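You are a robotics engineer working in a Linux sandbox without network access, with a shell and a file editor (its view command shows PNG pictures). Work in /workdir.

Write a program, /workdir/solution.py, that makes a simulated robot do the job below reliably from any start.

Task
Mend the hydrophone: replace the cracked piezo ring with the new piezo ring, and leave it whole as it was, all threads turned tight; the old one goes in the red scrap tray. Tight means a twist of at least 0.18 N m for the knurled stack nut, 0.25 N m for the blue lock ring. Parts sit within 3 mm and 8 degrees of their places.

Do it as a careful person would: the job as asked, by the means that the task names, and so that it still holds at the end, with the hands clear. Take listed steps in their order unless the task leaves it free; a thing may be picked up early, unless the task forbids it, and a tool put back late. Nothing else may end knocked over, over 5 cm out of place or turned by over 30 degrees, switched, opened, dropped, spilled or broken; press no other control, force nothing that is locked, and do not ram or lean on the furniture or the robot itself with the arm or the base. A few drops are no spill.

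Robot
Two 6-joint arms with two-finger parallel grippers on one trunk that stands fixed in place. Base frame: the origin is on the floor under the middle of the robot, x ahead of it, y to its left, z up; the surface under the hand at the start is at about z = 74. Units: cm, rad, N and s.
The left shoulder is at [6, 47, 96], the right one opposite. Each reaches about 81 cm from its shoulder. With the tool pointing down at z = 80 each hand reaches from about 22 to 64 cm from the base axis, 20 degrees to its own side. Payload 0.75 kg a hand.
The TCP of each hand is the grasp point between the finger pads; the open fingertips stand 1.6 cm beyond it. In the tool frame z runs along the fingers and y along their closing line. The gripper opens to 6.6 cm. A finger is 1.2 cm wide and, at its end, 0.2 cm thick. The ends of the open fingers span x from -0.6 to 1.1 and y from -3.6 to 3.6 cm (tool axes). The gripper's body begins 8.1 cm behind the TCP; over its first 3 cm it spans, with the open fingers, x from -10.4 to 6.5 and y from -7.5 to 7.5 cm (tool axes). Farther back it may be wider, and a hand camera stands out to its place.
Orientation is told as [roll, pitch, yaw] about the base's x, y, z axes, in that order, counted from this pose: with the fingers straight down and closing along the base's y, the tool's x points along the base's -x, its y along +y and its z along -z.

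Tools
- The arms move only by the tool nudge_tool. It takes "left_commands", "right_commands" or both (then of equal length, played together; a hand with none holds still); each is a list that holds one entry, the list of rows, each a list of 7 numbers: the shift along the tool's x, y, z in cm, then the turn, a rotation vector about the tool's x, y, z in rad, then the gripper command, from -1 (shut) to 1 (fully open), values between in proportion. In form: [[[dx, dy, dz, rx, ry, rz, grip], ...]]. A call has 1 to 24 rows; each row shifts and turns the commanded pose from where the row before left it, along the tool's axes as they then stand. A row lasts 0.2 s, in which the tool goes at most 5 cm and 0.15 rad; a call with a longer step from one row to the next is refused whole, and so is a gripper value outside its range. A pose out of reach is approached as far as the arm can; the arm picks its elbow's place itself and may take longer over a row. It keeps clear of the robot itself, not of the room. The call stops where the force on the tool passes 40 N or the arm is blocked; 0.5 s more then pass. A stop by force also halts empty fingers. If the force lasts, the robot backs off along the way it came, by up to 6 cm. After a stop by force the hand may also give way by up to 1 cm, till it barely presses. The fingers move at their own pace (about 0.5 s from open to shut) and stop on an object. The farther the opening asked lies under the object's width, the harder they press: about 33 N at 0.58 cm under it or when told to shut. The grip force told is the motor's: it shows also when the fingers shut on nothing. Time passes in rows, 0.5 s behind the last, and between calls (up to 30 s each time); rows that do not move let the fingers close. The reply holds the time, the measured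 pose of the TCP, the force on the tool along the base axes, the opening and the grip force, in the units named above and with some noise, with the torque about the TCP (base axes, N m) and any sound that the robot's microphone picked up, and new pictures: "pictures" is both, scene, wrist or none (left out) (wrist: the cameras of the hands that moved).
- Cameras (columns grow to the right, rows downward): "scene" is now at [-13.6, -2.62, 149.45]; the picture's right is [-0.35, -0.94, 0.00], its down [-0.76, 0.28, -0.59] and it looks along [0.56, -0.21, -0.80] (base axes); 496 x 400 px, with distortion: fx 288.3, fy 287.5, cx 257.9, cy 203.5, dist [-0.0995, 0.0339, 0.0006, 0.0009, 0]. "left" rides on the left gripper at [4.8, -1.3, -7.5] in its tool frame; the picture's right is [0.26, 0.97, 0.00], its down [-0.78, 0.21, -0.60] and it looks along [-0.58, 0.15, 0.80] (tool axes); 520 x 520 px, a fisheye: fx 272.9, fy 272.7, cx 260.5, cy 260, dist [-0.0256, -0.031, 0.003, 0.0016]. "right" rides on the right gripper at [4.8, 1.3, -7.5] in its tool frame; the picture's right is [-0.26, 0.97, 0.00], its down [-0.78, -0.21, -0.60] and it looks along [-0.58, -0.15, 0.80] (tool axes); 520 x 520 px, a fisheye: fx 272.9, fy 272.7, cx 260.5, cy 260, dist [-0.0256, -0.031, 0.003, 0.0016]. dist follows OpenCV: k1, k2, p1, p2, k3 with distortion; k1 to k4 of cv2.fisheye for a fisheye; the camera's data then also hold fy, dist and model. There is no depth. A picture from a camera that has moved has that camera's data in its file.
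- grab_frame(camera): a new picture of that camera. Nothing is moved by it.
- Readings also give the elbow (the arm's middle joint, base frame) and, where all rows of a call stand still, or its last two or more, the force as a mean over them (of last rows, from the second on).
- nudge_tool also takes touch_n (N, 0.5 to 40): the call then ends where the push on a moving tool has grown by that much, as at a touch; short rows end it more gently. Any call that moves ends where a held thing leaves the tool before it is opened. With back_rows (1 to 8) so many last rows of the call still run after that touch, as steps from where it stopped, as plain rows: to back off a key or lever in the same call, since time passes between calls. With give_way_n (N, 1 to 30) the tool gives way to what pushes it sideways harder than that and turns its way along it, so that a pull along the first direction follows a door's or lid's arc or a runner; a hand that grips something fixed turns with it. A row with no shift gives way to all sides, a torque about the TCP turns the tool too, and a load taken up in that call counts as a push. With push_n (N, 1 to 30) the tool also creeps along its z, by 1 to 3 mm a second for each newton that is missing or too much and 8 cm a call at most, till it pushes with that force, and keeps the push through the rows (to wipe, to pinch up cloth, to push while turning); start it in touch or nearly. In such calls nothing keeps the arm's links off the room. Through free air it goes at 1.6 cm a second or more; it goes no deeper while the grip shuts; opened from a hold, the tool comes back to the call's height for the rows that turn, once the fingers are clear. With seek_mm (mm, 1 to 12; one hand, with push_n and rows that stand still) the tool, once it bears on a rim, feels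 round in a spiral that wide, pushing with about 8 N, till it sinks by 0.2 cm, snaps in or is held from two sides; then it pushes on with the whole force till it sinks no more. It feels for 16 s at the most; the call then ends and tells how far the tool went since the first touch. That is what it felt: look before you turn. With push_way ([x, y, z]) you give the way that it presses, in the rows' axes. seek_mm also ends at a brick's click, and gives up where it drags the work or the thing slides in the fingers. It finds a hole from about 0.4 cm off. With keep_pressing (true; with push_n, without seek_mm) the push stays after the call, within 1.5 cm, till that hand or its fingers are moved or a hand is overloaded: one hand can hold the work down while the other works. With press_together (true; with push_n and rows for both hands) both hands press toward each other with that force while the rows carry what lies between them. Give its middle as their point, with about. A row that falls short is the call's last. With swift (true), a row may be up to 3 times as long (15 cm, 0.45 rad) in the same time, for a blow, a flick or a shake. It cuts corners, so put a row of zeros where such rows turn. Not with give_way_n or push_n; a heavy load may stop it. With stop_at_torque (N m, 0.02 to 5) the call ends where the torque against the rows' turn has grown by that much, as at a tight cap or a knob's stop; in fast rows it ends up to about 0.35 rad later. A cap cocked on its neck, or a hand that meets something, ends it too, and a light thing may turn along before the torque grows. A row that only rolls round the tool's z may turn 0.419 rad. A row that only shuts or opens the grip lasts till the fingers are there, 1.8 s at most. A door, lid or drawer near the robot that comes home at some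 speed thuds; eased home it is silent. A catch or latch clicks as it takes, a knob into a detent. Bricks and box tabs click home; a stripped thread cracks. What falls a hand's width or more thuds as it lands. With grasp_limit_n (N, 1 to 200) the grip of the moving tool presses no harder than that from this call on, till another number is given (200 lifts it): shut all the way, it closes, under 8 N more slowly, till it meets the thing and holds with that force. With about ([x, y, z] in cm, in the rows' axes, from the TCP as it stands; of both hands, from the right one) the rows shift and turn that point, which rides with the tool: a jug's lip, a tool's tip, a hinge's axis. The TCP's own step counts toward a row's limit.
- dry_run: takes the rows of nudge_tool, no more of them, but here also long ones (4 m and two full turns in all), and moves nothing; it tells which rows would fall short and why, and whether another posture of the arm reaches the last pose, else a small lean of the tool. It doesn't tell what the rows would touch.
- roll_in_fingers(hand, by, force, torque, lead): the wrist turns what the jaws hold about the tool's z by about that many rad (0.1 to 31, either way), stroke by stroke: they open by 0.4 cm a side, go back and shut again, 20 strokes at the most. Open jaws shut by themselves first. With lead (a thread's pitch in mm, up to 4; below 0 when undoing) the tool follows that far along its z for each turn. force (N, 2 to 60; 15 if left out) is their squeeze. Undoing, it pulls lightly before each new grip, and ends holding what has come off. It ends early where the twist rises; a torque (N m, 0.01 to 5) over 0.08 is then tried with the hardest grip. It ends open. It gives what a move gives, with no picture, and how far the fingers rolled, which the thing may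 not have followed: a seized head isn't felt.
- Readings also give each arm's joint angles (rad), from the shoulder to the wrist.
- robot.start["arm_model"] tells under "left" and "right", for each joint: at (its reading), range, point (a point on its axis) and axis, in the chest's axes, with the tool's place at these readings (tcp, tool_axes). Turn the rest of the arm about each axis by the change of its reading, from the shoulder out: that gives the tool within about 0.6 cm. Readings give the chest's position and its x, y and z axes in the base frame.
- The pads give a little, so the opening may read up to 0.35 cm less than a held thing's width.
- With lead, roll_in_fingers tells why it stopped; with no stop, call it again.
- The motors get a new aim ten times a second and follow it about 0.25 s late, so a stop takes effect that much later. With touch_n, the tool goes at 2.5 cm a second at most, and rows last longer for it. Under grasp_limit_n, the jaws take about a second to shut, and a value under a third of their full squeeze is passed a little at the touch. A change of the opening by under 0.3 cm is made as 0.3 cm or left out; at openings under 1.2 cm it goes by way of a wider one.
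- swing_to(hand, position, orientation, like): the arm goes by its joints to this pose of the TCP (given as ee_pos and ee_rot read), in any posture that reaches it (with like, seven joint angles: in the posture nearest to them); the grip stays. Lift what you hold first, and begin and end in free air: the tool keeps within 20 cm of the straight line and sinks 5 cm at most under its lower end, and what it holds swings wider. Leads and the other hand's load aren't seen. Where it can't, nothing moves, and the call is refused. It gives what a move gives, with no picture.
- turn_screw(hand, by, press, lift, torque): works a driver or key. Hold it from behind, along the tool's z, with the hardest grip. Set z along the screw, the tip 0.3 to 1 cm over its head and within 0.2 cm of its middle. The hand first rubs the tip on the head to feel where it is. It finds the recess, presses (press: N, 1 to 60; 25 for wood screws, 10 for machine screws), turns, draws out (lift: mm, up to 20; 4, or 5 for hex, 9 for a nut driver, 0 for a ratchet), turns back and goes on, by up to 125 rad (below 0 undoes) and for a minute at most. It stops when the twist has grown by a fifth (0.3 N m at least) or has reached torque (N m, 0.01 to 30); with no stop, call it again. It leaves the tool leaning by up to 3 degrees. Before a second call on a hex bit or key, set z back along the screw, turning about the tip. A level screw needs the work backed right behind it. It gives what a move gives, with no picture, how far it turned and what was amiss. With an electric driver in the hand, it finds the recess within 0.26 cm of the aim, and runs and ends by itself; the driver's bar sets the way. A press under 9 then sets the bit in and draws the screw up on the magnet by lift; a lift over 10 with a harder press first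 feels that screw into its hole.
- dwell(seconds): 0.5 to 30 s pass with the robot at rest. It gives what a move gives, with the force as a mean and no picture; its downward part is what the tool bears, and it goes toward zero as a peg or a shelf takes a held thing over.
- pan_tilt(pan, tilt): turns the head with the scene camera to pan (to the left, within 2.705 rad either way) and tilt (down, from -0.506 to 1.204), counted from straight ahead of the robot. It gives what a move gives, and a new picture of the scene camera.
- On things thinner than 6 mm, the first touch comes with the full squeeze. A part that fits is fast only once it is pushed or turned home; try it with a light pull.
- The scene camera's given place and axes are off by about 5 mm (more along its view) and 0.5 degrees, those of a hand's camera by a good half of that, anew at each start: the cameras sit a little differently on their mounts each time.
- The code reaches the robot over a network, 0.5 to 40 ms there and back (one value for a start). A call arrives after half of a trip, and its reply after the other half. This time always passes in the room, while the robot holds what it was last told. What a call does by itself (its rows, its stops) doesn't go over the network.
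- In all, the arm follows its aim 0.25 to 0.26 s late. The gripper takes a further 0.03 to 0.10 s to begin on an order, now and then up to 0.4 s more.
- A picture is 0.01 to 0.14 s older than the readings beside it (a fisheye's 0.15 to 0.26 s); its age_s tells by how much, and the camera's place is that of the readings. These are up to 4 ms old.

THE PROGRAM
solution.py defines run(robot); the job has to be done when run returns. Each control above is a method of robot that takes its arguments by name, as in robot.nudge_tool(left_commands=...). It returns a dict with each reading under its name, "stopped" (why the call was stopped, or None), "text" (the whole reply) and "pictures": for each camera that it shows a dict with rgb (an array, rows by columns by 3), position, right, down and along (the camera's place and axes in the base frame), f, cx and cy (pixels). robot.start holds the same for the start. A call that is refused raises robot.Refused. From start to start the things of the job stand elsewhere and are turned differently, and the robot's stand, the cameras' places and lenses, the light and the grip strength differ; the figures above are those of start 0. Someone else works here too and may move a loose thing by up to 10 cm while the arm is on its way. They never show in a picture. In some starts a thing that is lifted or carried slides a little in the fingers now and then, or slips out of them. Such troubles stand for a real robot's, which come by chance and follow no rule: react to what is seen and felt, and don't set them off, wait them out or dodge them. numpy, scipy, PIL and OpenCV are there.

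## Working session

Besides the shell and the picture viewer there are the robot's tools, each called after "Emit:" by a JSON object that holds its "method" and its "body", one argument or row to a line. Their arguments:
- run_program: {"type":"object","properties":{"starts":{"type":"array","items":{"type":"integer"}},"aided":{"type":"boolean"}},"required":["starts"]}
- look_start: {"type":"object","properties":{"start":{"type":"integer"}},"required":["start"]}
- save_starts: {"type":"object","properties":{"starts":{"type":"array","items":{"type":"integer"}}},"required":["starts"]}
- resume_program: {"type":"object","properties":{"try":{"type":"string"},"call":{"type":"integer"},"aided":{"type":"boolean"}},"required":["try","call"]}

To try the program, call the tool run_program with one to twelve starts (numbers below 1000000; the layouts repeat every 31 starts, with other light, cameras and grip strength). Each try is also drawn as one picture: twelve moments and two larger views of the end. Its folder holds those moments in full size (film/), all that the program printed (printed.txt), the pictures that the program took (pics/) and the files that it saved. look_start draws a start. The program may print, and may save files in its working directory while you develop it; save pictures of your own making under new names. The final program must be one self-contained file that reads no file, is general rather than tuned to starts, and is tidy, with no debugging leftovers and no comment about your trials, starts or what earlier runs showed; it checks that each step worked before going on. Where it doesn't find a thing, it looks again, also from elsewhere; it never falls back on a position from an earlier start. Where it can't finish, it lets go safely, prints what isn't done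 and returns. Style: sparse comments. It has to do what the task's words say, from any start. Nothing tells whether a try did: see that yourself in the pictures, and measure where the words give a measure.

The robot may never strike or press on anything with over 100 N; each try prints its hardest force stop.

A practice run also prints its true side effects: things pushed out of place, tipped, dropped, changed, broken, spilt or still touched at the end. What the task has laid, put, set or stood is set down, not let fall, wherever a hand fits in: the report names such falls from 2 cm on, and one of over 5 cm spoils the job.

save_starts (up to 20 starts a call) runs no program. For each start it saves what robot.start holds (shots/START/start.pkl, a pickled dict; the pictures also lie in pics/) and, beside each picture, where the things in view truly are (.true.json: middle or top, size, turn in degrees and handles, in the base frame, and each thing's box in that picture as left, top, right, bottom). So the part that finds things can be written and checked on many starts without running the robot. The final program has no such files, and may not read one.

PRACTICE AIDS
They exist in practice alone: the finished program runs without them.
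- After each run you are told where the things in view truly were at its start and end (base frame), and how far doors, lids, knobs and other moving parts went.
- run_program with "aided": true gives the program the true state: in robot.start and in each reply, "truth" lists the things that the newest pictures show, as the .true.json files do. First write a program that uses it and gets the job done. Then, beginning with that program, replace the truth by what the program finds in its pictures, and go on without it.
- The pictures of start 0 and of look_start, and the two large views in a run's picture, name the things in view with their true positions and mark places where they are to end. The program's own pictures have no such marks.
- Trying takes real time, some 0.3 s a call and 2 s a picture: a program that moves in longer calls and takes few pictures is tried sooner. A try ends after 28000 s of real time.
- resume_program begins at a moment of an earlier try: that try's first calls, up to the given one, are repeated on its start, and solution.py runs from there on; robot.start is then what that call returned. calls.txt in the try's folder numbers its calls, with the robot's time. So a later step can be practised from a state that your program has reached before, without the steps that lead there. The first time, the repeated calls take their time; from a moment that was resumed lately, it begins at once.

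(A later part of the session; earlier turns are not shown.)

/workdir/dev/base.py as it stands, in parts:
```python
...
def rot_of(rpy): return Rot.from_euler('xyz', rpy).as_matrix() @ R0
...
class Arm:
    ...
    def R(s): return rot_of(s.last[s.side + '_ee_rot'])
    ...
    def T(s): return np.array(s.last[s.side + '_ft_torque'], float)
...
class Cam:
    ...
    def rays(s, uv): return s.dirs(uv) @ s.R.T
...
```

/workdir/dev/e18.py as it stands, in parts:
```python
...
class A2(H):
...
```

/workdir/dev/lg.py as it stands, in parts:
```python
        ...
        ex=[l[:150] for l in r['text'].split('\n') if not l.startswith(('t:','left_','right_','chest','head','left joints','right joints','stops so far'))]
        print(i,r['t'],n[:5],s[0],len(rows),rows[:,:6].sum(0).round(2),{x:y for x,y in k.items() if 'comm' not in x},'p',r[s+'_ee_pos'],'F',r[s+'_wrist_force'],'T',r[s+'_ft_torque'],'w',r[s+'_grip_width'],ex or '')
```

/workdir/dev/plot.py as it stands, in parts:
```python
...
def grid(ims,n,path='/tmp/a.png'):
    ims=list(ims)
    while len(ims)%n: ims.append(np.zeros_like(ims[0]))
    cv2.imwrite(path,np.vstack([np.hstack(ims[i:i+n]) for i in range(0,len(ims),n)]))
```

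```bash
cd /workdir
cat dev/an5.py | head -70; cat dev/plot.py; python3 - <<'E'
import pickle,cv2,numpy as np
log=pickle.load(open('/workdir/runs/018_start1/log.pkl','rb'))
im=log[23][2]['pictures']['right']['rgb'][:,:,::-1]
g=(255*(im/255.)**0.6).astype(np.uint8)
cv2.imwrite('/tmp/a.png',cv2.resize(g,None,fx=2.6,fy=2.6,interpolation=cv2.INTER_CUBIC))
print({k:v for k,v in log[23][2]['pictures']['right'].items() if k!='rgb'})
E
```

```text
import sys; sys.path.insert(0,'/workdir/dev')
from base import *
from plot import *
from scipy.optimize import least_squares
run='004_start1'
log=pickle.load(open(f'/workdir/runs/{run}/log.pkl','rb'))
V=[(c,Cam(p),r,i) for i,(n,k,r) in enumerate(log) if i for c,p in r.get('pictures',{}).items() if c!='scene']
Ps,Rs,X,kind,n=pickle.load(open(f'/workdir/runs/{run}/ba.pkl','rb'))
for i,v in enumerate(V): v[1].p=Ps[i]; v[1].R=Rs[i]
def sample(F,uv): return cv2.remap(F,uv[...,0].astype(np.float32),uv[...,1].astype(np.float32),cv2.INTER_LINEAR)
def edges(F,uv,nrm,rng):
    t=np.arange(-rng,rng+.01,.5); P=sample(F,uv[:,None]+t[None,:,None]*nrm[:,None])
    g=P[:,:-2]-P[:,2:]; k=np.clip(g.argmax(1),1,g.shape[1]-2); i=np.arange(len(k))
    a,b,c=g[i,k-1],g[i,k],g[i,k+1]; d=np.clip(.5*(a-c)/np.minimum(a-2*b+c,-1e-6),-1,1)
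    return t[k+1]+d*.5,b
def model(x,c):
    cx,cy,ax,ay,r,zt,r2=x
    a=np.array([ax,ay,1.]);a/=np.linalg.norm(a); o=np.array([cx,cy,74.])
    d=c.p-o; d-=a*(d@a); D=np.linalg.norm(d); e1=d/D; e2=np.cross(a,e1); al=np.arccos(min(r/D,.99))
    P=[];N=[]
    for t in np.linspace(al,2*np.pi-al,24): n=e1*np.cos(t)+e2*np.sin(t); P.append(o+a*zt+r*n); N.append(np.cross(a,n))
    for sg in (1,-1):
        n=e1*np.cos(al)+sg*e2*np.sin(al)
        for z in np.linspace(11.3,12.4,5): P.append(o+a*z+r*n); N.append(-sg*a)
        for z in np.linspace(5.8,10.8,8): P.append(o+a*z+r2*n); N.append(-sg*a)
    return np.array(P),np.array(N)
x=np.array([44.7,-7.3,0,0,2.15,12.6,2.15])
for rng in (5,3,2,2):
    O=[]
    for i,(s,c,r,li) in enumerate(V):
        if n[i]<60: continue
        f=c.rgb.astype(np.float32); F=cv2.GaussianBlur((f[...,0]+f[...,1])/2-f[...,2],(0,0),.6)
        P,T=model(x,c); uv=c.project(P); t=c.project(P+.01*T)-uv; t/=np.linalg.norm(t,axis=1)[:,None]; nr=np.c_[t[:,1],-t[:,0]]
        nr*=np.sign(((uv-c.project([x[0],x[1],85]))*nr).sum(1))[:,None]
        d,g=edges(F,uv,nr,rng); O.append((c,uv+d[:,None]*nr,nr,g>15))
    res=lambda x:np.concatenate([((c.project(model(x,c)[0])-q)*nr).sum(1)[ok] for c,q,nr,ok in O])
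    o=least_squares(res,x,loss='cauchy',f_scale=.5); x=o.x; print(x,np.median(abs(o.fun)),len(o.fun))
import numpy as np, cv2
def scatter(x,y,c=None,w=260,h=200,line=False,title=''):
    im=np.full((h,w,3),255,np.uint8); x=np.asarray(x,float); y=np.asarray(y,float)
    x0,x1,y0,y1=x.min(),x.max()+1e-9,y.min(),y.max()+1e-9
    f=lambda a,b:(int(10+(a-x0)/(x1-x0)*(w-20)),int(h-22-(b-y0)/(y1-y0)*(h-40)))
    cv2.line(im,f(0,y0),f(0,y1),(200,200,200)); cv2.line(im,f(x0,0),f(x1,0),(200,200,200))
    for i in range(len(x)):
        col=(0,0,0) if c is None else ((0,0,255) if c[i]>0 else (255,0,0) if c[i]<0 else (0,160,0))
        cv2.circle(im,f(x[i],y[i]),2,col,-1)
        if line and i: cv2.line(im,f(x[i-1],y[i-1]),f(x[i],y[i]),(120,120,120))
    cv2.putText(im,'x %.4g..%.4g %s'%(x0,x1,title),(2,h-5),0,.4,(0,0,0)); cv2.putText(im,'y %.4g..%.4g'%(y0,y1),(2,12),0,.4,(0,0,0))
    cv2.rectangle(im,(0,0),(w-1,h-1),(0,0,0)); return im
def grid(ims,n,path='/tmp/a.png'):
    ims=list(ims)
    while len(ims)%n: ims.append(np.zeros_like(ims[0]))
    cv2.imwrite(path,np.vstack([np.hstack(ims[i:i+n]) for i in range(0,len(ims),n)]))
{'position': array([ 39.73, -17.24,  97.65]), 'right': array([-0.4283,  0.9036, -0.0042]), 'down': array([0.7255, 0.3466, 0.5947]), 'along': array([ 0.5388,  0.2517, -0.8039]), 'f': 272.9, 'cx': 260.5, 'cy': 260.0, 'fy': 272.7, 'dist': array([-0.0256, -0.031 ,  0.003 ,  0.0016]), 'model': 'fisheye', 'age_s': 0.218}
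```

View /tmp/a.png

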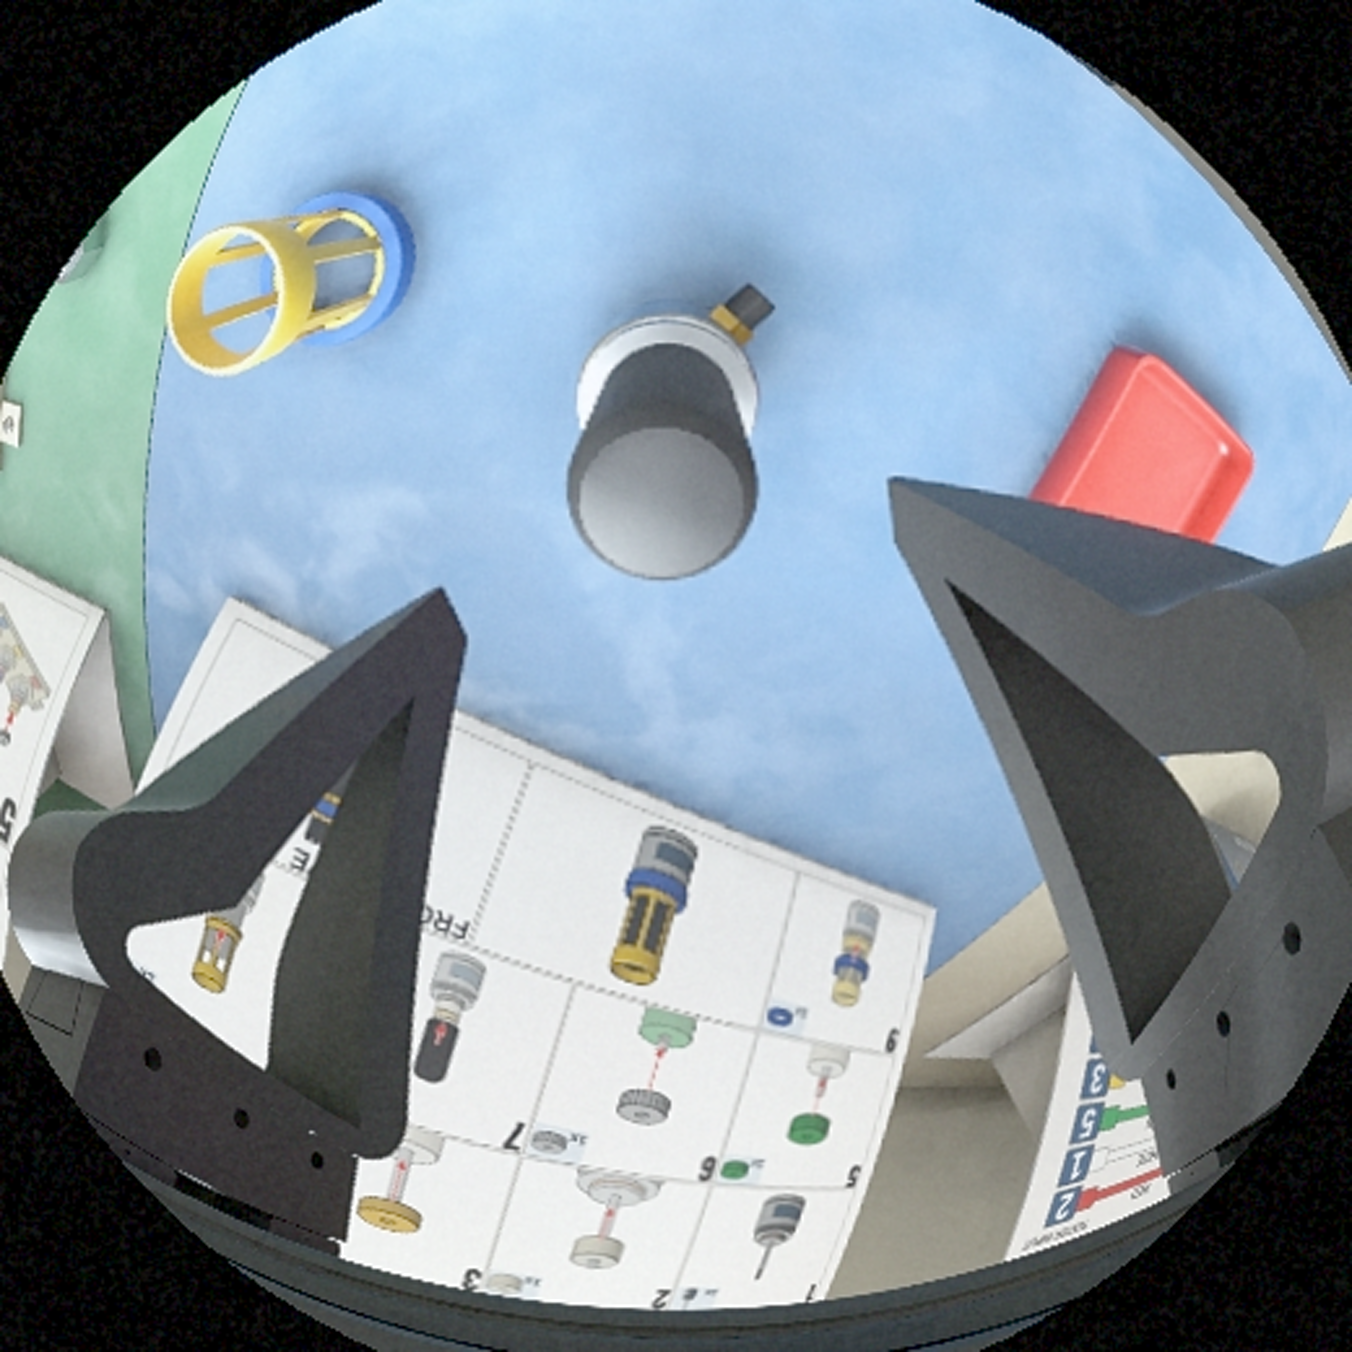

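```bash
cd /workdir; python3 - <<'E'
import sys; sys.path.insert(0,'dev')
from base import *
log=pickle.load(open('/workdir/runs/018_start1/log.pkl','rb'))
r=log[22][2]; pic=log[23][2]['pictures']['right']; c=Cam(pic)
p=np.array(r['right_ee_pos']); R=rot_of(r['right_ee_rot'])
c.p=R.T@(c.p-p); c.R=R.T@c.R; print(c.p,Rot.from_matrix(c.R).as_rotvec())
for y,pts in ((-3.3,[(442,588),(467,637),(432,800),(408,1000),(300,670),(150,760),(200,806)]),(3.3,[(889,478),(896,541),(1000,780),(1090,1050),(1100,522),(1280,567),(1130,612)])):
    for uv in pts:
        d=c.rays((np.array(uv)+.5)/2.6-.5); print(uv,c.p+d*(y-c.p[1])/d[1])
for s in (0,1,2,3):
    st=pickle.load(open(f'shots/{s}/start.pkl','rb'))
    for side in ('left','right'):
        c=Cam(st['pictures'][side]); p=np.array(st[side+'_ee_pos']); R=rot_of(st[side+'_ee_rot'])
        print(s,side,R.T@(c.p-p),Rot.from_matrix(R.T@c.R).as_rotvec(),c.f,c.c,c.k)
E
```

```text
[ 4.812  1.252 -7.419] [-0.447 -0.583  1.76 ]
(442, 588) [ 1.033 -3.3    1.229]
(467, 637) [ 0.121 -3.3    1.263]
(432, 800) [-0.397 -3.3   -1.645]
(408, 1000) [-0.967 -3.3   -4.187]
(300, 670) [ 2.219 -3.3   -2.364]
(150, 760) [ 2.989 -3.3   -4.518]
(200, 806) [ 2.38  -3.3   -4.398]
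(889, 478) [0.743 3.3   1.957]
(896, 541) [-0.342  3.3    2.038]
(1000, 780) [-0.965  3.3   -2.472]
(1090, 1050) [-1.192  3.3   -5.666]
(1100, 522) [ 2.848  3.3   -4.041]
(1280, 567) [ 3.455  3.3   -5.647]
(1130, 612) [ 2.479  3.3   -4.469]
0 left [ 4.696 -1.224 -7.33 ] [-0.544 -0.419  1.265] [272.9 272.7] [260.5 260. ] [-0.026 -0.031  0.003  0.002]
0 right [ 4.789  1.242 -7.387] [-0.446 -0.582  1.76 ] [272.9 272.7] [260.5 260. ] [-0.026 -0.031  0.003  0.002]
1 left [ 4.739 -1.254 -7.36 ] [-0.544 -0.42   1.265] [272.9 272.7] [260.5 260. ] [-0.026 -0.031  0.003  0.002]
1 right [ 4.775  1.29  -7.413] [-0.448 -0.584  1.76 ] [272.9 272.7] [260.5 260. ] [-0.026 -0.031  0.003  0.002]
2 left [ 4.69  -1.329 -7.336] [-0.544 -0.418  1.265] [272.9 272.7] [260.5 260. ] [-0.026 -0.031  0.003  0.002]
2 right [ 4.81   1.245 -7.4  ] [-0.449 -0.584  1.76 ] [272.9 272.7] [260.5 260. ] [-0.026 -0.031  0.003  0.002]
3 left [ 4.794 -1.332 -7.364] [-0.543 -0.419  1.266] [272.9 272.7] [260.5 260. ] [-0.026 -0.031  0.003  0.002]
3 right [ 4.817  1.248 -7.428] [-0.447 -0.582  1.759] [272.9 272.7] [260.5 260. ] [-0.026 -0.031  0.003  0.002]
```

```bash
cd /workdir; mkdir -p src; cat > src/a_geom.py <<'E'
"""Replace the cracked piezo ring of the hydrophone. Lengths in cm, angles in rad."""
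from collections import namedtuple

import cv2
import numpy as np
from scipy.optimize import least_squares
from scipy.spatial.transform import Rotation

TABLE = 74.0
TIP = 1.6
UP = np.array([0., 0., 1.])
DOWN = np.diag([-1., 1., -1.])
norm = np.linalg.norm
rad = np.radians


class Trouble(Exception):
    """A step could not be finished."""


def unit(v):
    return v / norm(v, axis=-1, keepdims=True)


def wrap(a):
    return (a + np.pi) % (2 * np.pi) - np.pi


def rotation(v):
    return cv2.Rodrigues(np.asarray(v, float))[0]


def rotvec(R):
    return Rotation.from_matrix(R).as_rotvec()


def heading(a):
    return np.array([np.cos(a), np.sin(a), 0.])


def bearing(v):
    return np.arctan2(v[1], v[0])


def at(xy, z):
    return np.array([xy[0], xy[1], z], float)


def gap(a, b):
    return np.hypot(a[0] - b[0], a[1] - b[1])


def tool(yaw, lean=0.):
    """Fingers down, leaning forward along yaw; the camera trails and the bracket leads."""
    return rotation(yaw * UP) @ rotation([0, -lean, 0]) @ DOWN


def flipped(yaw, lean):
    """As tool(), rolled by half a turn: the camera is on top."""
    return tool(yaw, lean) @ np.diag([-1., -1., 1.])


def upright(axis):
    """The least rotation that takes the vertical to axis."""
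    return rotation(np.cross(UP, axis) / np.sinc(np.arccos(np.clip(axis[2], -1, 1)) / np.pi))


class Kinematics:
    def __init__(self, start, side):
        model = start['arm_model'][side]
        self.used = [i for i, a in enumerate(model['axis']) if norm(a) > 0.5]
        axes, origin = np.array(start['chest axes'], float).T, np.array(start['chest position'], float)
        self.zero = np.array(model['at'])[self.used]
        self.range = np.array(model['range'])[self.used]
        self.points = np.array(model['point'])[self.used] @ axes.T + origin
        self.axes = unit(np.array(model['axis'])[self.used] @ axes.T)
        self.tcp = axes @ np.array(model['tcp']) + origin
        self.frame = Rotation.from_matrix(axes @ np.array(model['tool_axes']).T).as_matrix()
        self.shoulder = self.points[1]

    def forward(self, q, jacobian=False):
        R, t, axes, points = np.eye(3), np.zeros(3), [], []
        for axis, point, angle in zip(self.axes, self.points, q - self.zero):
            axes.append(R @ axis)
            points.append(R @ point + t)
            Q = rotation(axis * angle)
            t, R = R @ (point - Q @ point) + t, R @ Q
        p = R @ self.tcp + t
        if not jacobian:
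            return p, R @ self.frame
        axes = np.array(axes)
        return p, R @ self.frame, np.vstack([np.cross(axes, p - np.array(points)).T, axes.T])

    def inverse(self, p, R, q):
        """Joints for a pose near q, and the error that is left."""
        weight = np.array([1, 1, 1, 30, 30, 30.])
        q = np.array(q, float)
        for _ in range(40):
            p0, R0, J = self.forward(q, True)
            e = np.r_[p - p0, rotvec(R @ R0.T)] * weight
            if norm(e) < 1e-3:
                break
            J = J * weight[:, None]
            step = np.linalg.solve(J.T @ J + 0.05 * np.eye(6), J.T @ e)
            q = q + step * min(1, 0.3 / np.abs(step).max())
        return q, norm(e)

    def room(self, q):
        return min((q - self.range[:, 0]).min(), (self.range[:, 1] - q).min())


E
cat > src/b_view.py <<'E'
class View:
    """A picture with its lens and its pose in the base frame."""

    def __init__(self, picture):
        self.rgb = picture['rgb']
        self.image = cv2.GaussianBlur(self.rgb.astype(np.float32), (0, 0), 0.7)
        self.p = np.array(picture['position'], float)
        axes = np.array([picture['right'], picture['down'], picture['along']], float).T
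        self.R = Rotation.from_matrix(axes).as_matrix()
        self.f = np.array([picture['f'], picture.get('fy', picture['f'])])
        self.c = np.array([picture['cx'], picture['cy']])
        self.k = np.array(picture['dist'], float)
        self.fisheye = picture.get('model') == 'fisheye'
        self.hand = None

    def pixels(self, X):
        k = self.k
        if self.fisheye:
            r = np.hypot(X[..., 0], X[..., 1]) + 1e-12
            t = np.arctan2(r, X[..., 2])
            s = np.minimum(t * t, 1.5)
            d = t * (1 + s * (k[0] + s * (k[1] + s * (k[2] + s * k[3]))))
            return X[..., :2] * (d / r)[..., None] * self.f + self.c
        depth = np.maximum(X[..., 2], 1e-3)
        x, y = X[..., 0] / depth, X[..., 1] / depth
        s = np.minimum(x * x + y * y, 2.)
        g = 1 + s * (k[0] + s * (k[1] + s * k[4]))
        return np.stack([x * g + 2 * k[2] * x * y + k[3] * (s + 2 * x * x),
                         y * g + k[2] * (s + 2 * y * y) + 2 * k[3] * x * y], -1) * self.f + self.c

    def project(self, X):
        return self.pixels((np.asarray(X, float) - self.p) @ self.R)

    def sample(self, image, uv):
        uv = np.asarray(uv, np.float32)
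        flat = uv.reshape(-1, 2)
        n = len(flat)
        flat = np.vstack([flat, np.zeros((-n % 256 + 256, 2), np.float32)]).reshape(-1, 256, 2)
        out = cv2.remap(image, flat, None, cv2.INTER_LINEAR, borderMode=cv2.BORDER_REPLICATE)
        return out.reshape(-1, *image.shape[2:])[:n].reshape(*uv.shape[:-1], *image.shape[2:])

    def sees(self, X, margin=0.12):
        """Which points lie in the picture and clear of the camera's own fingers."""
        uv = self.project(X)
        size = np.array(self.rgb.shape[1::-1])
        seen = ((uv > 3) & (uv < size - 4)).all(-1)
        if self.fisheye:
            seen &= norm(uv - self.c, axis=-1) < 0.52 * size[0]
        if self.hand is None:
            return seen
        p, R, width = self.hand
        eye, local = (self.p - p) @ R, (X - p) @ R
        for side in (-1, 1):
            corners = np.array([[x + margin * sx, side * (width / 2 + y + margin * sy), z + margin]
                                for x, y, z in FINGER_HULL for sx in (-1, 1) for sy in (-1, 1)])
            mask = np.zeros(self.rgb.shape[:2], np.uint8)
            cv2.fillConvexPoly(mask, cv2.convexHull(self.project(corners @ R.T + p).astype(np.int32)), 1)
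            beyond = np.maximum(side * local[..., 1], side * eye[1]) > width / 2 - margin
            seen &= ~(beyond & (self.sample(mask, uv) > 0))
        return seen

    def normals(self, X, tangents):
        uv = self.project(X)
        t = unit(self.project(X + 0.01 * tangents) - uv)
        return uv, np.stack([t[:, 1], -t[:, 0]], -1)

    def edges(self, uv, normal, reach, colour=None):
        """Offset and strength of the best edge along each normal; colour asks for one kind of step."""
        t = np.arange(-reach - 1, reach + 1.01, 0.5)
        line = uv[:, None] + t[None, :, None] * normal[:, None]
        along = np.stack([-normal[:, 1], normal[:, 0]], -1)[:, None]
        profile = sum(self.sample(self.image, line + s * along) for s in (-1, 0, 1)) / 3
        step = profile[:, 2:] - profile[:, :-2]
        g = norm(step, axis=-1) if colour is None else step @ colour
        t = t[2:-2]
        a, b, c = g[:, :-2], g[:, 1:-1], g[:, 2:]
        merit = np.where((b >= a) & (b >= c) & (b > 0), np.sqrt(np.abs(b)) / (1 + (t / reach) ** 2), 0)
        i, k = np.arange(len(uv)), merit.argmax(1)
        a, b, c = a[i, k], b[i, k], c[i, k]
        fine = np.clip(0.5 * (a - c) / np.minimum(a - 2 * b + c, -1e-6), -1, 1)
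        return t[k] + 0.5 * fine, np.where(merit[i, k] > 0, b, 0)


E
cat > dev/lib.py <<'E'
import sys, pickle, glob, json, os
sys.path.insert(0,'/workdir/dev')
for f in sorted(glob.glob('/workdir/src/*.py')): exec(compile(open(f).read(), f, 'exec'))
from plot import grid, scatter
np.set_printoptions(precision=3, suppress=True, linewidth=200)
def load(run): return pickle.load(open(f'/workdir/runs/{run}/log.pkl','rb'))
def start(s): return pickle.load(open(f'/workdir/shots/{s}/start.pkl','rb'))
def readpose(r,side): return np.array(r[side+'_ee_pos'],float), Rotation.from_euler('xyz', r[side+'_ee_rot']).as_matrix() @ DOWN
def shots(run):
    last=None
    for i,(n,k,r) in enumerate(load(run)):
        if 'left_ee_pos' in r: last=r
        for c,p in r.get('pictures',{}).items():
            if c!='scene': yield i,c,p,last,r,n
def crop(v,uv,marks=(),size=400,pad=25,gamma=.7):
    lo=np.maximum(uv.min(0)-pad,0); hi=uv.max(0)+pad; s=int(min(max(hi-lo),v.rgb.shape[0])); c=(lo+hi)/2; o=np.clip((c-s/2).astype(int),0,np.array(v.rgb.shape[1::-1])-s)
    im=(255*(v.rgb[o[1]:o[1]+s,o[0]:o[0]+s,::-1]/255.)**gamma).astype(np.uint8); k=size/s
    im=cv2.resize(im,(size,size),interpolation=cv2.INTER_CUBIC)
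    for pts,col in marks:
        for q in pts: cv2.circle(im,tuple((((q-o+.5)*k-.5)*16).astype(int).tolist()),16,col,-1,cv2.LINE_AA,4)
    return im
E
cat > dev/an9.py <<'E'
from lib import *
for run in ('016_start1','004_start1'):
  for i,c,p,last,r,n in list(shots(run))[:6]:
    v=View(p); P,R=readpose(last,c); print(run,n,c,R.T@(v.p-P),rotvec(R.T@v.R))
S=start(1); K=Kinematics(S,'right')
qs=np.array([np.array(r['right_joint angles'])[K.used] for n,k,r in load('023_start1')[1:90] if 'left_ee_pos' in r])
print(np.unique(qs[:,0])); 
for n,k,r in load('023_start1')[5:12]:
    q=np.array(r['right_joint angles'])[K.used]; P,R=readpose(r,'right'); print(K.forward(q)[0]-P,(K.inverse(P,R,q)[0]-q)*1e3)
E
cd dev; python3 an9.py
```

```text
016_start1 grab_frame right [ 4.821  1.237 -7.455] [-0.447 -0.581  1.758]
016_start1 grab_frame right [ 4.849  1.279 -7.417] [-0.447 -0.583  1.759]
016_start1 grab_frame right [ 4.832  1.247 -7.438] [-0.447 -0.581  1.758]
016_start1 grab_frame right [ 4.831  1.252 -7.386] [-0.447 -0.582  1.758]
016_start1 grab_frame right [ 4.852  1.265 -7.426] [-0.447 -0.582  1.759]
016_start1 grab_frame right [ 4.823  1.271 -7.423] [-0.449 -0.582  1.758]
004_start1 start right [ 4.775  1.29  -7.413] [-0.448 -0.584  1.76 ]
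004_start1 start left [ 4.739 -1.254 -7.36 ] [-0.544 -0.42   1.265]
004_start1 nudge_tool right [ 4.849  1.254 -7.415] [-0.448 -0.582  1.761]
004_start1 nudge_tool right [ 4.782  1.295 -7.376] [-0.448 -0.585  1.76 ]
004_start1 nudge_tool right [ 4.841  1.25  -7.436] [-0.448 -0.582  1.759]
004_start1 nudge_tool right [ 4.837  1.232 -7.399] [-0.448 -0.583  1.76 ]
[0.719 0.721 0.723 0.731 0.733 0.735 0.737 0.738 0.74  0.742 0.744 0.745 0.747 0.749 0.752 0.757 0.759 0.761 0.763 0.764 0.766 0.785 0.803 0.805 0.806]
[ 0.007 -0.036 -0.041] [ 0.728 -1.083  0.404 -0.197 -1.121 -0.809]
[-0.003 -0.014 -0.041] [ 0.038  0.103 -1.669  0.366  1.981 -0.959]
[-0.022  0.09   0.004] [-0.887 -0.927  1.77  -2.048 -0.147  1.01 ]
[-0.022  0.07   0.004] [-0.582 -0.492  1.009 -2.049  0.178  0.315]
[-0.04   0.069  0.033] [-1.689  1.002 -0.588  0.216  1.265 -0.841]
[0.002 0.026 0.065] [-1.041 -0.05   2.456  1.778 -2.954  0.192]
[-0.023  0.047  0.023] [-0.958 -0.509  1.729 -0.218 -1.767 -1.731]
```

```bash
cd /workdir/dev; cat > an9.py <<'E'
from lib import *
S=start(1); K=Kinematics(S,'left')
for n,k,r in load('016_start1')[1:14]:
    if 'left_ee_pos' in r: print(r['left_ee_pos'],r['left_ee_rot'],r['left_joint angles'],r['chest position'])
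for n,k,r in load('021_start1')[1:1]: pass
for i,c,p,last,r,n in shots('019_start1'):
    if c=='left': v=View(p); P,R=readpose(last,c); print(v.p,P,R.T@(v.p-P),last['left_joint angles'])
E
python3 an9.py
```

```text
[27.65, -6.19, 86.15] [0.003, 0.812, 2.559] [1.361, 0.599, 0.0, 1.597, 2.033, -0.604, 1.62] [-0.01, 0.01, 96.0]
[27.65, -6.19, 86.16] [0.003, 0.812, 2.559] [1.361, 0.599, 0.0, 1.597, 2.033, -0.604, 1.62] [-0.01, 0.01, 96.0]
[27.65, -6.19, 86.17] [0.003, 0.812, 2.559] [1.361, 0.599, 0.0, 1.597, 2.033, -0.604, 1.62] [-0.01, 0.01, 96.0]
[27.64, -6.18, 86.18] [0.003, 0.813, 2.559] [1.361, 0.597, 0.0, 1.597, 2.033, -0.604, 1.62] [-0.01, 0.01, 96.0]
[27.64, -6.18, 86.19] [0.003, 0.813, 2.559] [1.361, 0.597, 0.0, 1.599, 2.033, -0.604, 1.62] [-0.01, 0.01, 96.0]
[27.66, -6.18, 86.19] [0.003, 0.813, 2.559] [1.361, 0.597, 0.0, 1.599, 2.033, -0.604, 1.62] [-0.01, 0.01, 96.0]
[27.66, -6.18, 86.2] [0.005, 0.813, 2.559] [1.361, 0.597, 0.0, 1.599, 2.033, -0.604, 1.62] [0.0, 0.01, 96.0]
[27.66, -6.18, 86.22] [0.005, 0.813, 2.559] [1.361, 0.597, 0.0, 1.599, 2.033, -0.604, 1.62] [-0.01, 0.01, 96.0]
[27.65, -6.18, 86.23] [0.005, 0.813, 2.559] [1.361, 0.597, 0.0, 1.599, 2.033, -0.604, 1.62] [-0.01, 0.01, 96.0]
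[27.63, -6.17, 86.26] [0.005, 0.813, 2.561] [1.361, 0.595, 0.0, 1.599, 2.033, -0.602, 1.62] [-0.01, 0.01, 96.0]
[27.63, -6.17, 86.27] [0.005, 0.813, 2.561] [1.361, 0.595, 0.0, 1.599, 2.033, -0.602, 1.62] [-0.01, 0.01, 96.0]
[27.63, -6.17, 86.29] [0.007, 0.813, 2.56] [1.361, 0.595, 0.0, 1.599, 2.033, -0.602, 1.62] [-0.01, 0.01, 96.0]
[ 37.32 -11.72  86.09] [ 38.7  -13.76  77.6 ] [ 4.772 -1.382 -7.312] [1.239, 1.236, 0.0, 0.634, 2.323, -0.876, 1.312]
[ 37.33 -11.71  86.07] [ 38.72 -13.75  77.55] [ 4.785 -1.382 -7.34 ] [1.239, 1.236, 0.0, 0.635, 2.323, -0.874, 1.312]
[ 37.34 -11.7   86.05] [ 38.73 -13.74  77.53] [ 4.785 -1.382 -7.34 ] [1.239, 1.236, 0.0, 0.635, 2.323, -0.874, 1.312]
[ 37.35 -11.71  86.06] [ 38.74 -13.72  77.51] [ 4.799 -1.353 -7.363] [1.239, 1.236, 0.0, 0.635, 2.323, -0.874, 1.312]
[ 37.36 -11.7   86.04] [ 38.76 -13.71  77.52] [ 4.771 -1.35  -7.349] [1.239, 1.236, 0.0, 0.635, 2.323, -0.874, 1.312]
[ 37.38 -11.67  86.01] [ 38.78 -13.68  77.48] [ 4.778 -1.365 -7.353] [1.239, 1.236, 0.0, 0.637, 2.323, -0.874, 1.312]
```

```bash
cd /workdir/dev; cat > an10.py <<'E'
from lib import *
MOUNT={'right':([4.82,1.26,-7.41],[-0.448,-0.583,1.759]),'left':([4.8,-1.26,-7.38],[-0.544,-0.419,1.265])}
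def outline(G,w):
    xa,xb,za,xc,ta,xe,ye=G; P=[];T=[];sg=[]
    for s in (-1,1):
        A=np.array([xa,0,za]);B=np.array([xb,0,za]);C=np.array([xc,0,-3.]);A2=A+[0,ta,0];E=np.array([xe,ye,-3.])
        for a,b,fr in ((A2,E,np.linspace(.05,1,14)**1.3),(B,A,np.linspace(.2,.8,5)),(C,B,1-np.linspace(.05,1,14)**1.3)):
            for f in fr: P.append((a+(b-a)*f+[0,w/2,0])*[1,s,1]); T.append(unit(b-a)*[1,s,1]*s)
    return np.array(P),np.array(T)
def place(v,side,m): v.p=MOUNT[side][0]+m[:3]; v.R=rotation(MOUNT[side][1])@rotation(m[3:])
G=np.array([.85,-.15,1.6,-.85,.1,2.0,1.2]); V=[]
for s in list(range(20))+list(range(31,51)):
    S=start(s)
    for side in ('left','right'):
        v=View(S['pictures'][side]); V.append([s,side,v,np.zeros(6),S[side+'_grip_width']])
sig=np.array([.25]*3+[.006]*3); col=np.ones(3)/3
def coarse(v,uv,n):
    L=np.log(cv2.GaussianBlur(v.image.mean(2),(0,0),1)+15); sh=np.stack(np.meshgrid(np.arange(-22,23),np.arange(-22,23)),-1).reshape(-1,1,2)
    sc=np.tanh((v.sample(L,uv+sh+2*n)-v.sample(L,uv+sh-2*n))/.5).mean(1); return sh[sc.argmax(),0],sc.max()
for it,reach in enumerate((5,4,3,2,2,2)):
    O=[]
    for e in V:
        s,side,v,m,w=e; place(v,side,m); P,T=outline(G,w); uv,n=v.normals(P,T)
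        if it==0:
            for h in (slice(0,33),slice(33,66)): uv[h]+=coarse(v,uv[h],n[h])[0]
        d,g=v.edges(uv,n,reach,col); ok=g>5; q=uv+d[:,None]*n
        def res(m):
            place(v,side,m); return np.r_[((v.project(P)-q)*n).sum(1)[ok]/.5,m/sig]
        o=least_squares(res,m,loss='soft_l1'); e[3]=o.x; O.append((q,n,ok,o.jac))
    # geometry step with mounts marginalised
    H=np.eye(7)*1e-2; b=np.zeros(7); allr=[]
    for (s,side,v,m,w),(q,n,ok,_) in zip(V,O):
        def r(G,m): place(v,side,m); return ((v.project(outline(G,w)[0])-q)*n).sum(1)[ok]/.5
        r0=r(G,m); W=1/np.sqrt(1+r0**2); allr.append(np.median(abs(r0))*.5)
        Jg=np.array([(r(G+d,m)-r0)/1e-4 for d in np.eye(7)*1e-4]).T*W[:,None]; Jm=np.array([(r(G,m+d)-r0)/1e-5 for d in np.eye(6)*1e-5]).T*W[:,None]; r0=r0*W
        A=np.linalg.inv(Jm.T@Jm+np.diag(sig**-2.)); H+=Jg.T@Jg-Jg.T@Jm@A@Jm.T@Jg; b+=Jg.T@r0-Jg.T@Jm@A@(Jm.T@r0+m/sig**2)
    G=G-np.linalg.solve(H,b); print(it,G,np.median(allr),np.max(allr))
print(np.sqrt(np.diag(np.linalg.inv(H))))
for side in ('left','right'):
    M=np.array([e[3] for e in V if e[1]==side]); print(side,M.mean(0),M.std(0))
print([e[3] for e in V if e[0]==1]); print([(V[i][0],V[i][1],round(allr[i],2)) for i in np.argsort(allr)[-6:]])
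ims=[]
for i in list(np.argsort(allr)[-3:])+[2,3,4]:
    s,side,v,m,w=V[i]; place(v,side,m); uv=v.project(outline(G,w)[0]); ims.append(crop(v,uv,[(uv,(0,0,255))],500))
grid(ims,3)
E
python3 an10.py
```

```text
0 [ 0.962 -0.088  1.839 -0.864 -0.049  2.21   1.068] 0.20924970072473015 0.34511005069920436
1 [ 1.061 -0.077  1.61  -0.842 -0.473  2.222  0.978] 0.2333142659607585 0.6716125985941352
2 [ 1.055 -0.074  1.566 -0.861 -0.398  2.191  0.855] 0.17697576973088874 0.2705426050534473
3 [ 1.051 -0.073  1.59  -0.858 -0.371  2.188  0.889] 0.15730103245455812 0.27987409704720134
4 [ 1.043 -0.075  1.575 -0.856 -0.345  2.187  0.872] 0.15038530253182975 0.26119520453757106
5 [ 1.04  -0.076  1.58  -0.856 -0.335  2.19   0.864] 0.1486057891342179 0.2874650915482333
[0.029 0.029 0.028 0.029 0.022 0.03  0.022]
left [ 0.003  0.183  0.095  0.008 -0.019 -0.016] [0.264 0.183 0.599 0.006 0.011 0.01 ]
right [ 0.008 -0.232 -0.113  0.006  0.023  0.014] [0.231 0.159 0.344 0.007 0.007 0.005]
[array([-0.182,  0.281,  0.072, -0.002, -0.028, -0.015]), array([ 0.006, -0.168, -0.051,  0.005,  0.025,  0.014])]
[(50, 'left', np.float64(0.22)), (15, 'left', np.float64(0.22)), (44, 'left', np.float64(0.23)), (6, 'left', np.float64(0.23)), (46, 'left', np.float64(0.27)), (35, 'left', np.float64(0.29))]
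```

View /tmp/a.png

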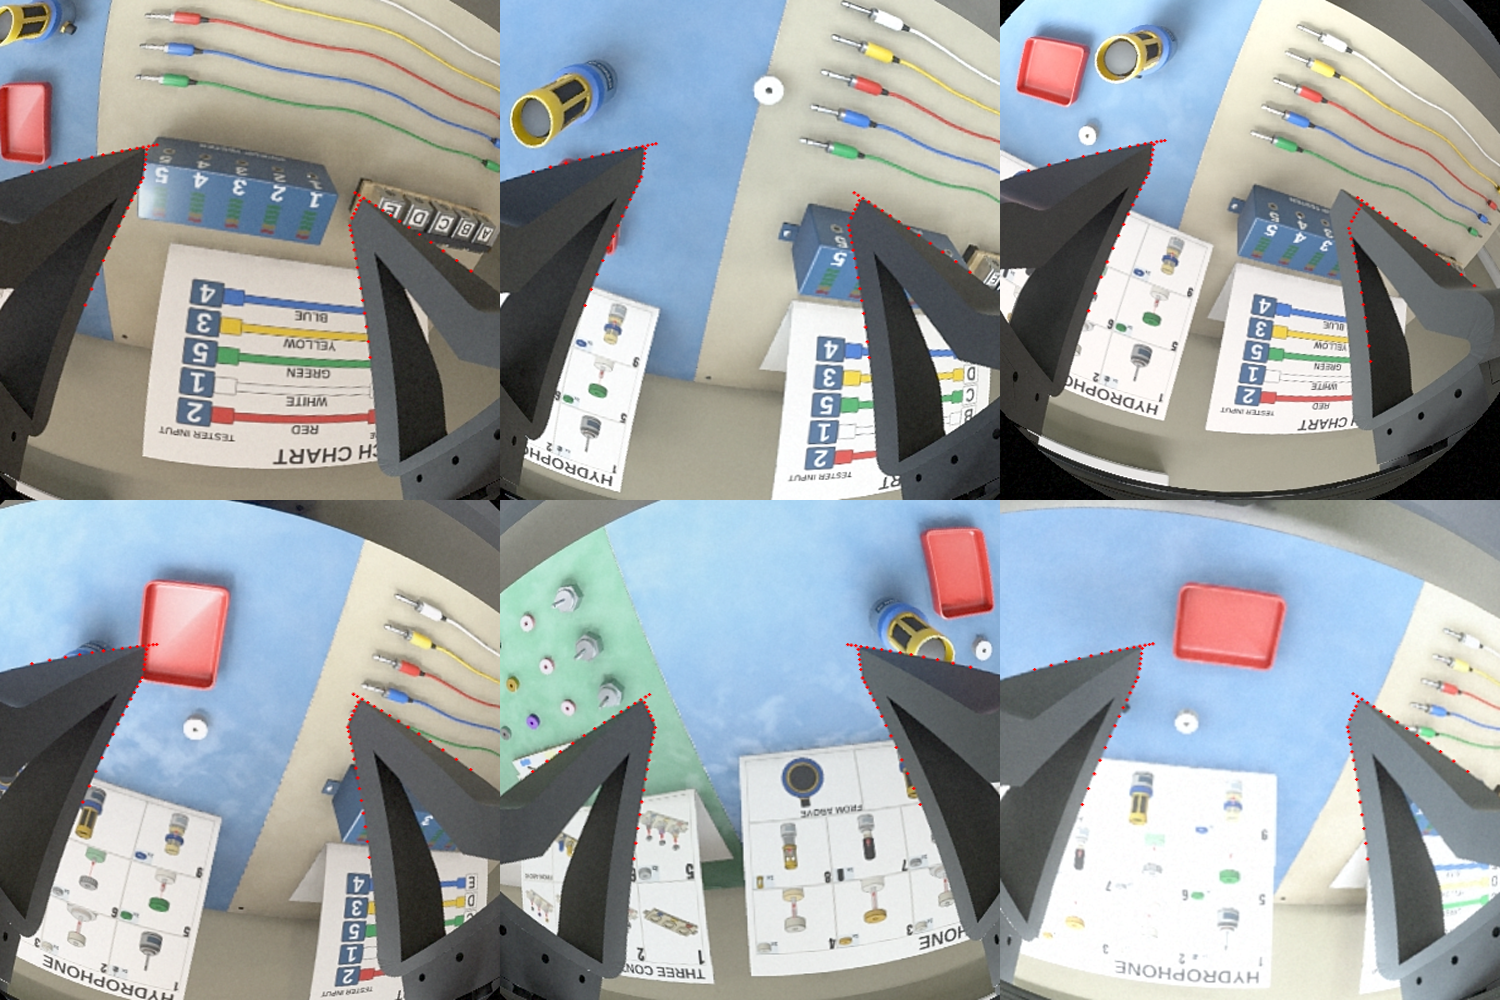

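```bash
cd /workdir/dev; python3 - <<'E'
s=open('an10.py').read()
s=s.replace("xa,xb,za,xc,ta,xe,ye=G;","xa,xb,za,xc,ta,xe,ye,yc,y0,zb=G;").replace("A=np.array([xa,0,za]);B=np.array([xb,0,za]);C=np.array([xc,0,-3.])","A=np.array([xa,y0,za]);B=np.array([xb,y0,za+zb]);C=np.array([xc,yc,-3.])")
s=s.replace("G=np.array([.85,-.15,1.6,-.85,.1,2.0,1.2])","G=np.array([1.,-.1,1.6,-.85,.05,2.2,1.2,.15,0,0])").replace("H=np.eye(7)*1e-2; b=np.zeros(7)","H=np.eye(10)*1e-2; b=np.zeros(10)").replace("np.eye(7)*1e-4","np.eye(10)*1e-4").replace("(5,4,3,2,2,2)","(5,5,4,3,2,2,2,2)")
open('an10.py','w').write(s)
E
python3 an10.py
```

```text
0 [ 1.507  0.704  0.096 -0.521  0.275  2.114  1.059 -0.186 -0.54   0.009] 0.2758557694015308 0.3795280510307957
1 [ 1.67   1.046 -0.565  0.174  0.62   2.197  0.752 -0.6   -0.858  0.002] 0.1194823744202376 0.3048691133916128
2 [ 1.856  1.358 -1.091  0.609  0.928  2.237  0.628 -0.887 -1.113  0.002] 0.12164106366194004 0.48448345963188766
3 [ 1.846  1.44  -1.231  0.682  1.186  2.216  0.681 -0.967 -1.224  0.   ] 0.11427102231740088 0.3563801618670984
4 [ 1.996  1.648 -1.625  1.033  1.253  2.28   0.443 -1.155 -1.372 -0.001] 0.10781918855828115 0.2604811061734823
5 [ 1.95   1.634 -1.597  1.034  1.395  2.245  0.567 -1.186 -1.389  0.   ] 0.10292746639543757 0.2950494119795717
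6 [ 1.954  1.653 -1.628  1.078  1.435  2.243  0.576 -1.216 -1.407 -0.005] 0.10542996987873098 0.26586274648876096
7 [ 1.975  1.673 -1.668  1.143  1.416  2.256  0.528 -1.253 -1.42  -0.004] 0.09571933945714309 0.22428490867007453
[0.072 0.078 0.136 0.133 0.052 0.049 0.136 0.063 0.044 0.008]
left [ 0.06   0.172 -0.01   0.     0.002 -0.002] [0.217 0.26  0.377 0.003 0.004 0.008]
right [-0.047 -0.201 -0.012 -0.    -0.001  0.003] [0.237 0.185 0.306 0.002 0.005 0.006]
[array([-0.239,  0.259,  0.11 , -0.003, -0.003, -0.002]), array([-0.061, -0.188,  0.085, -0.001,  0.002, -0.   ])]
[(18, 'left', np.float64(0.19)), (6, 'left', np.float64(0.19)), (31, 'left', np.float64(0.2)), (19, 'right', np.float64(0.21)), (11, 'left', np.float64(0.22)), (3, 'left', np.float64(0.22))]
```

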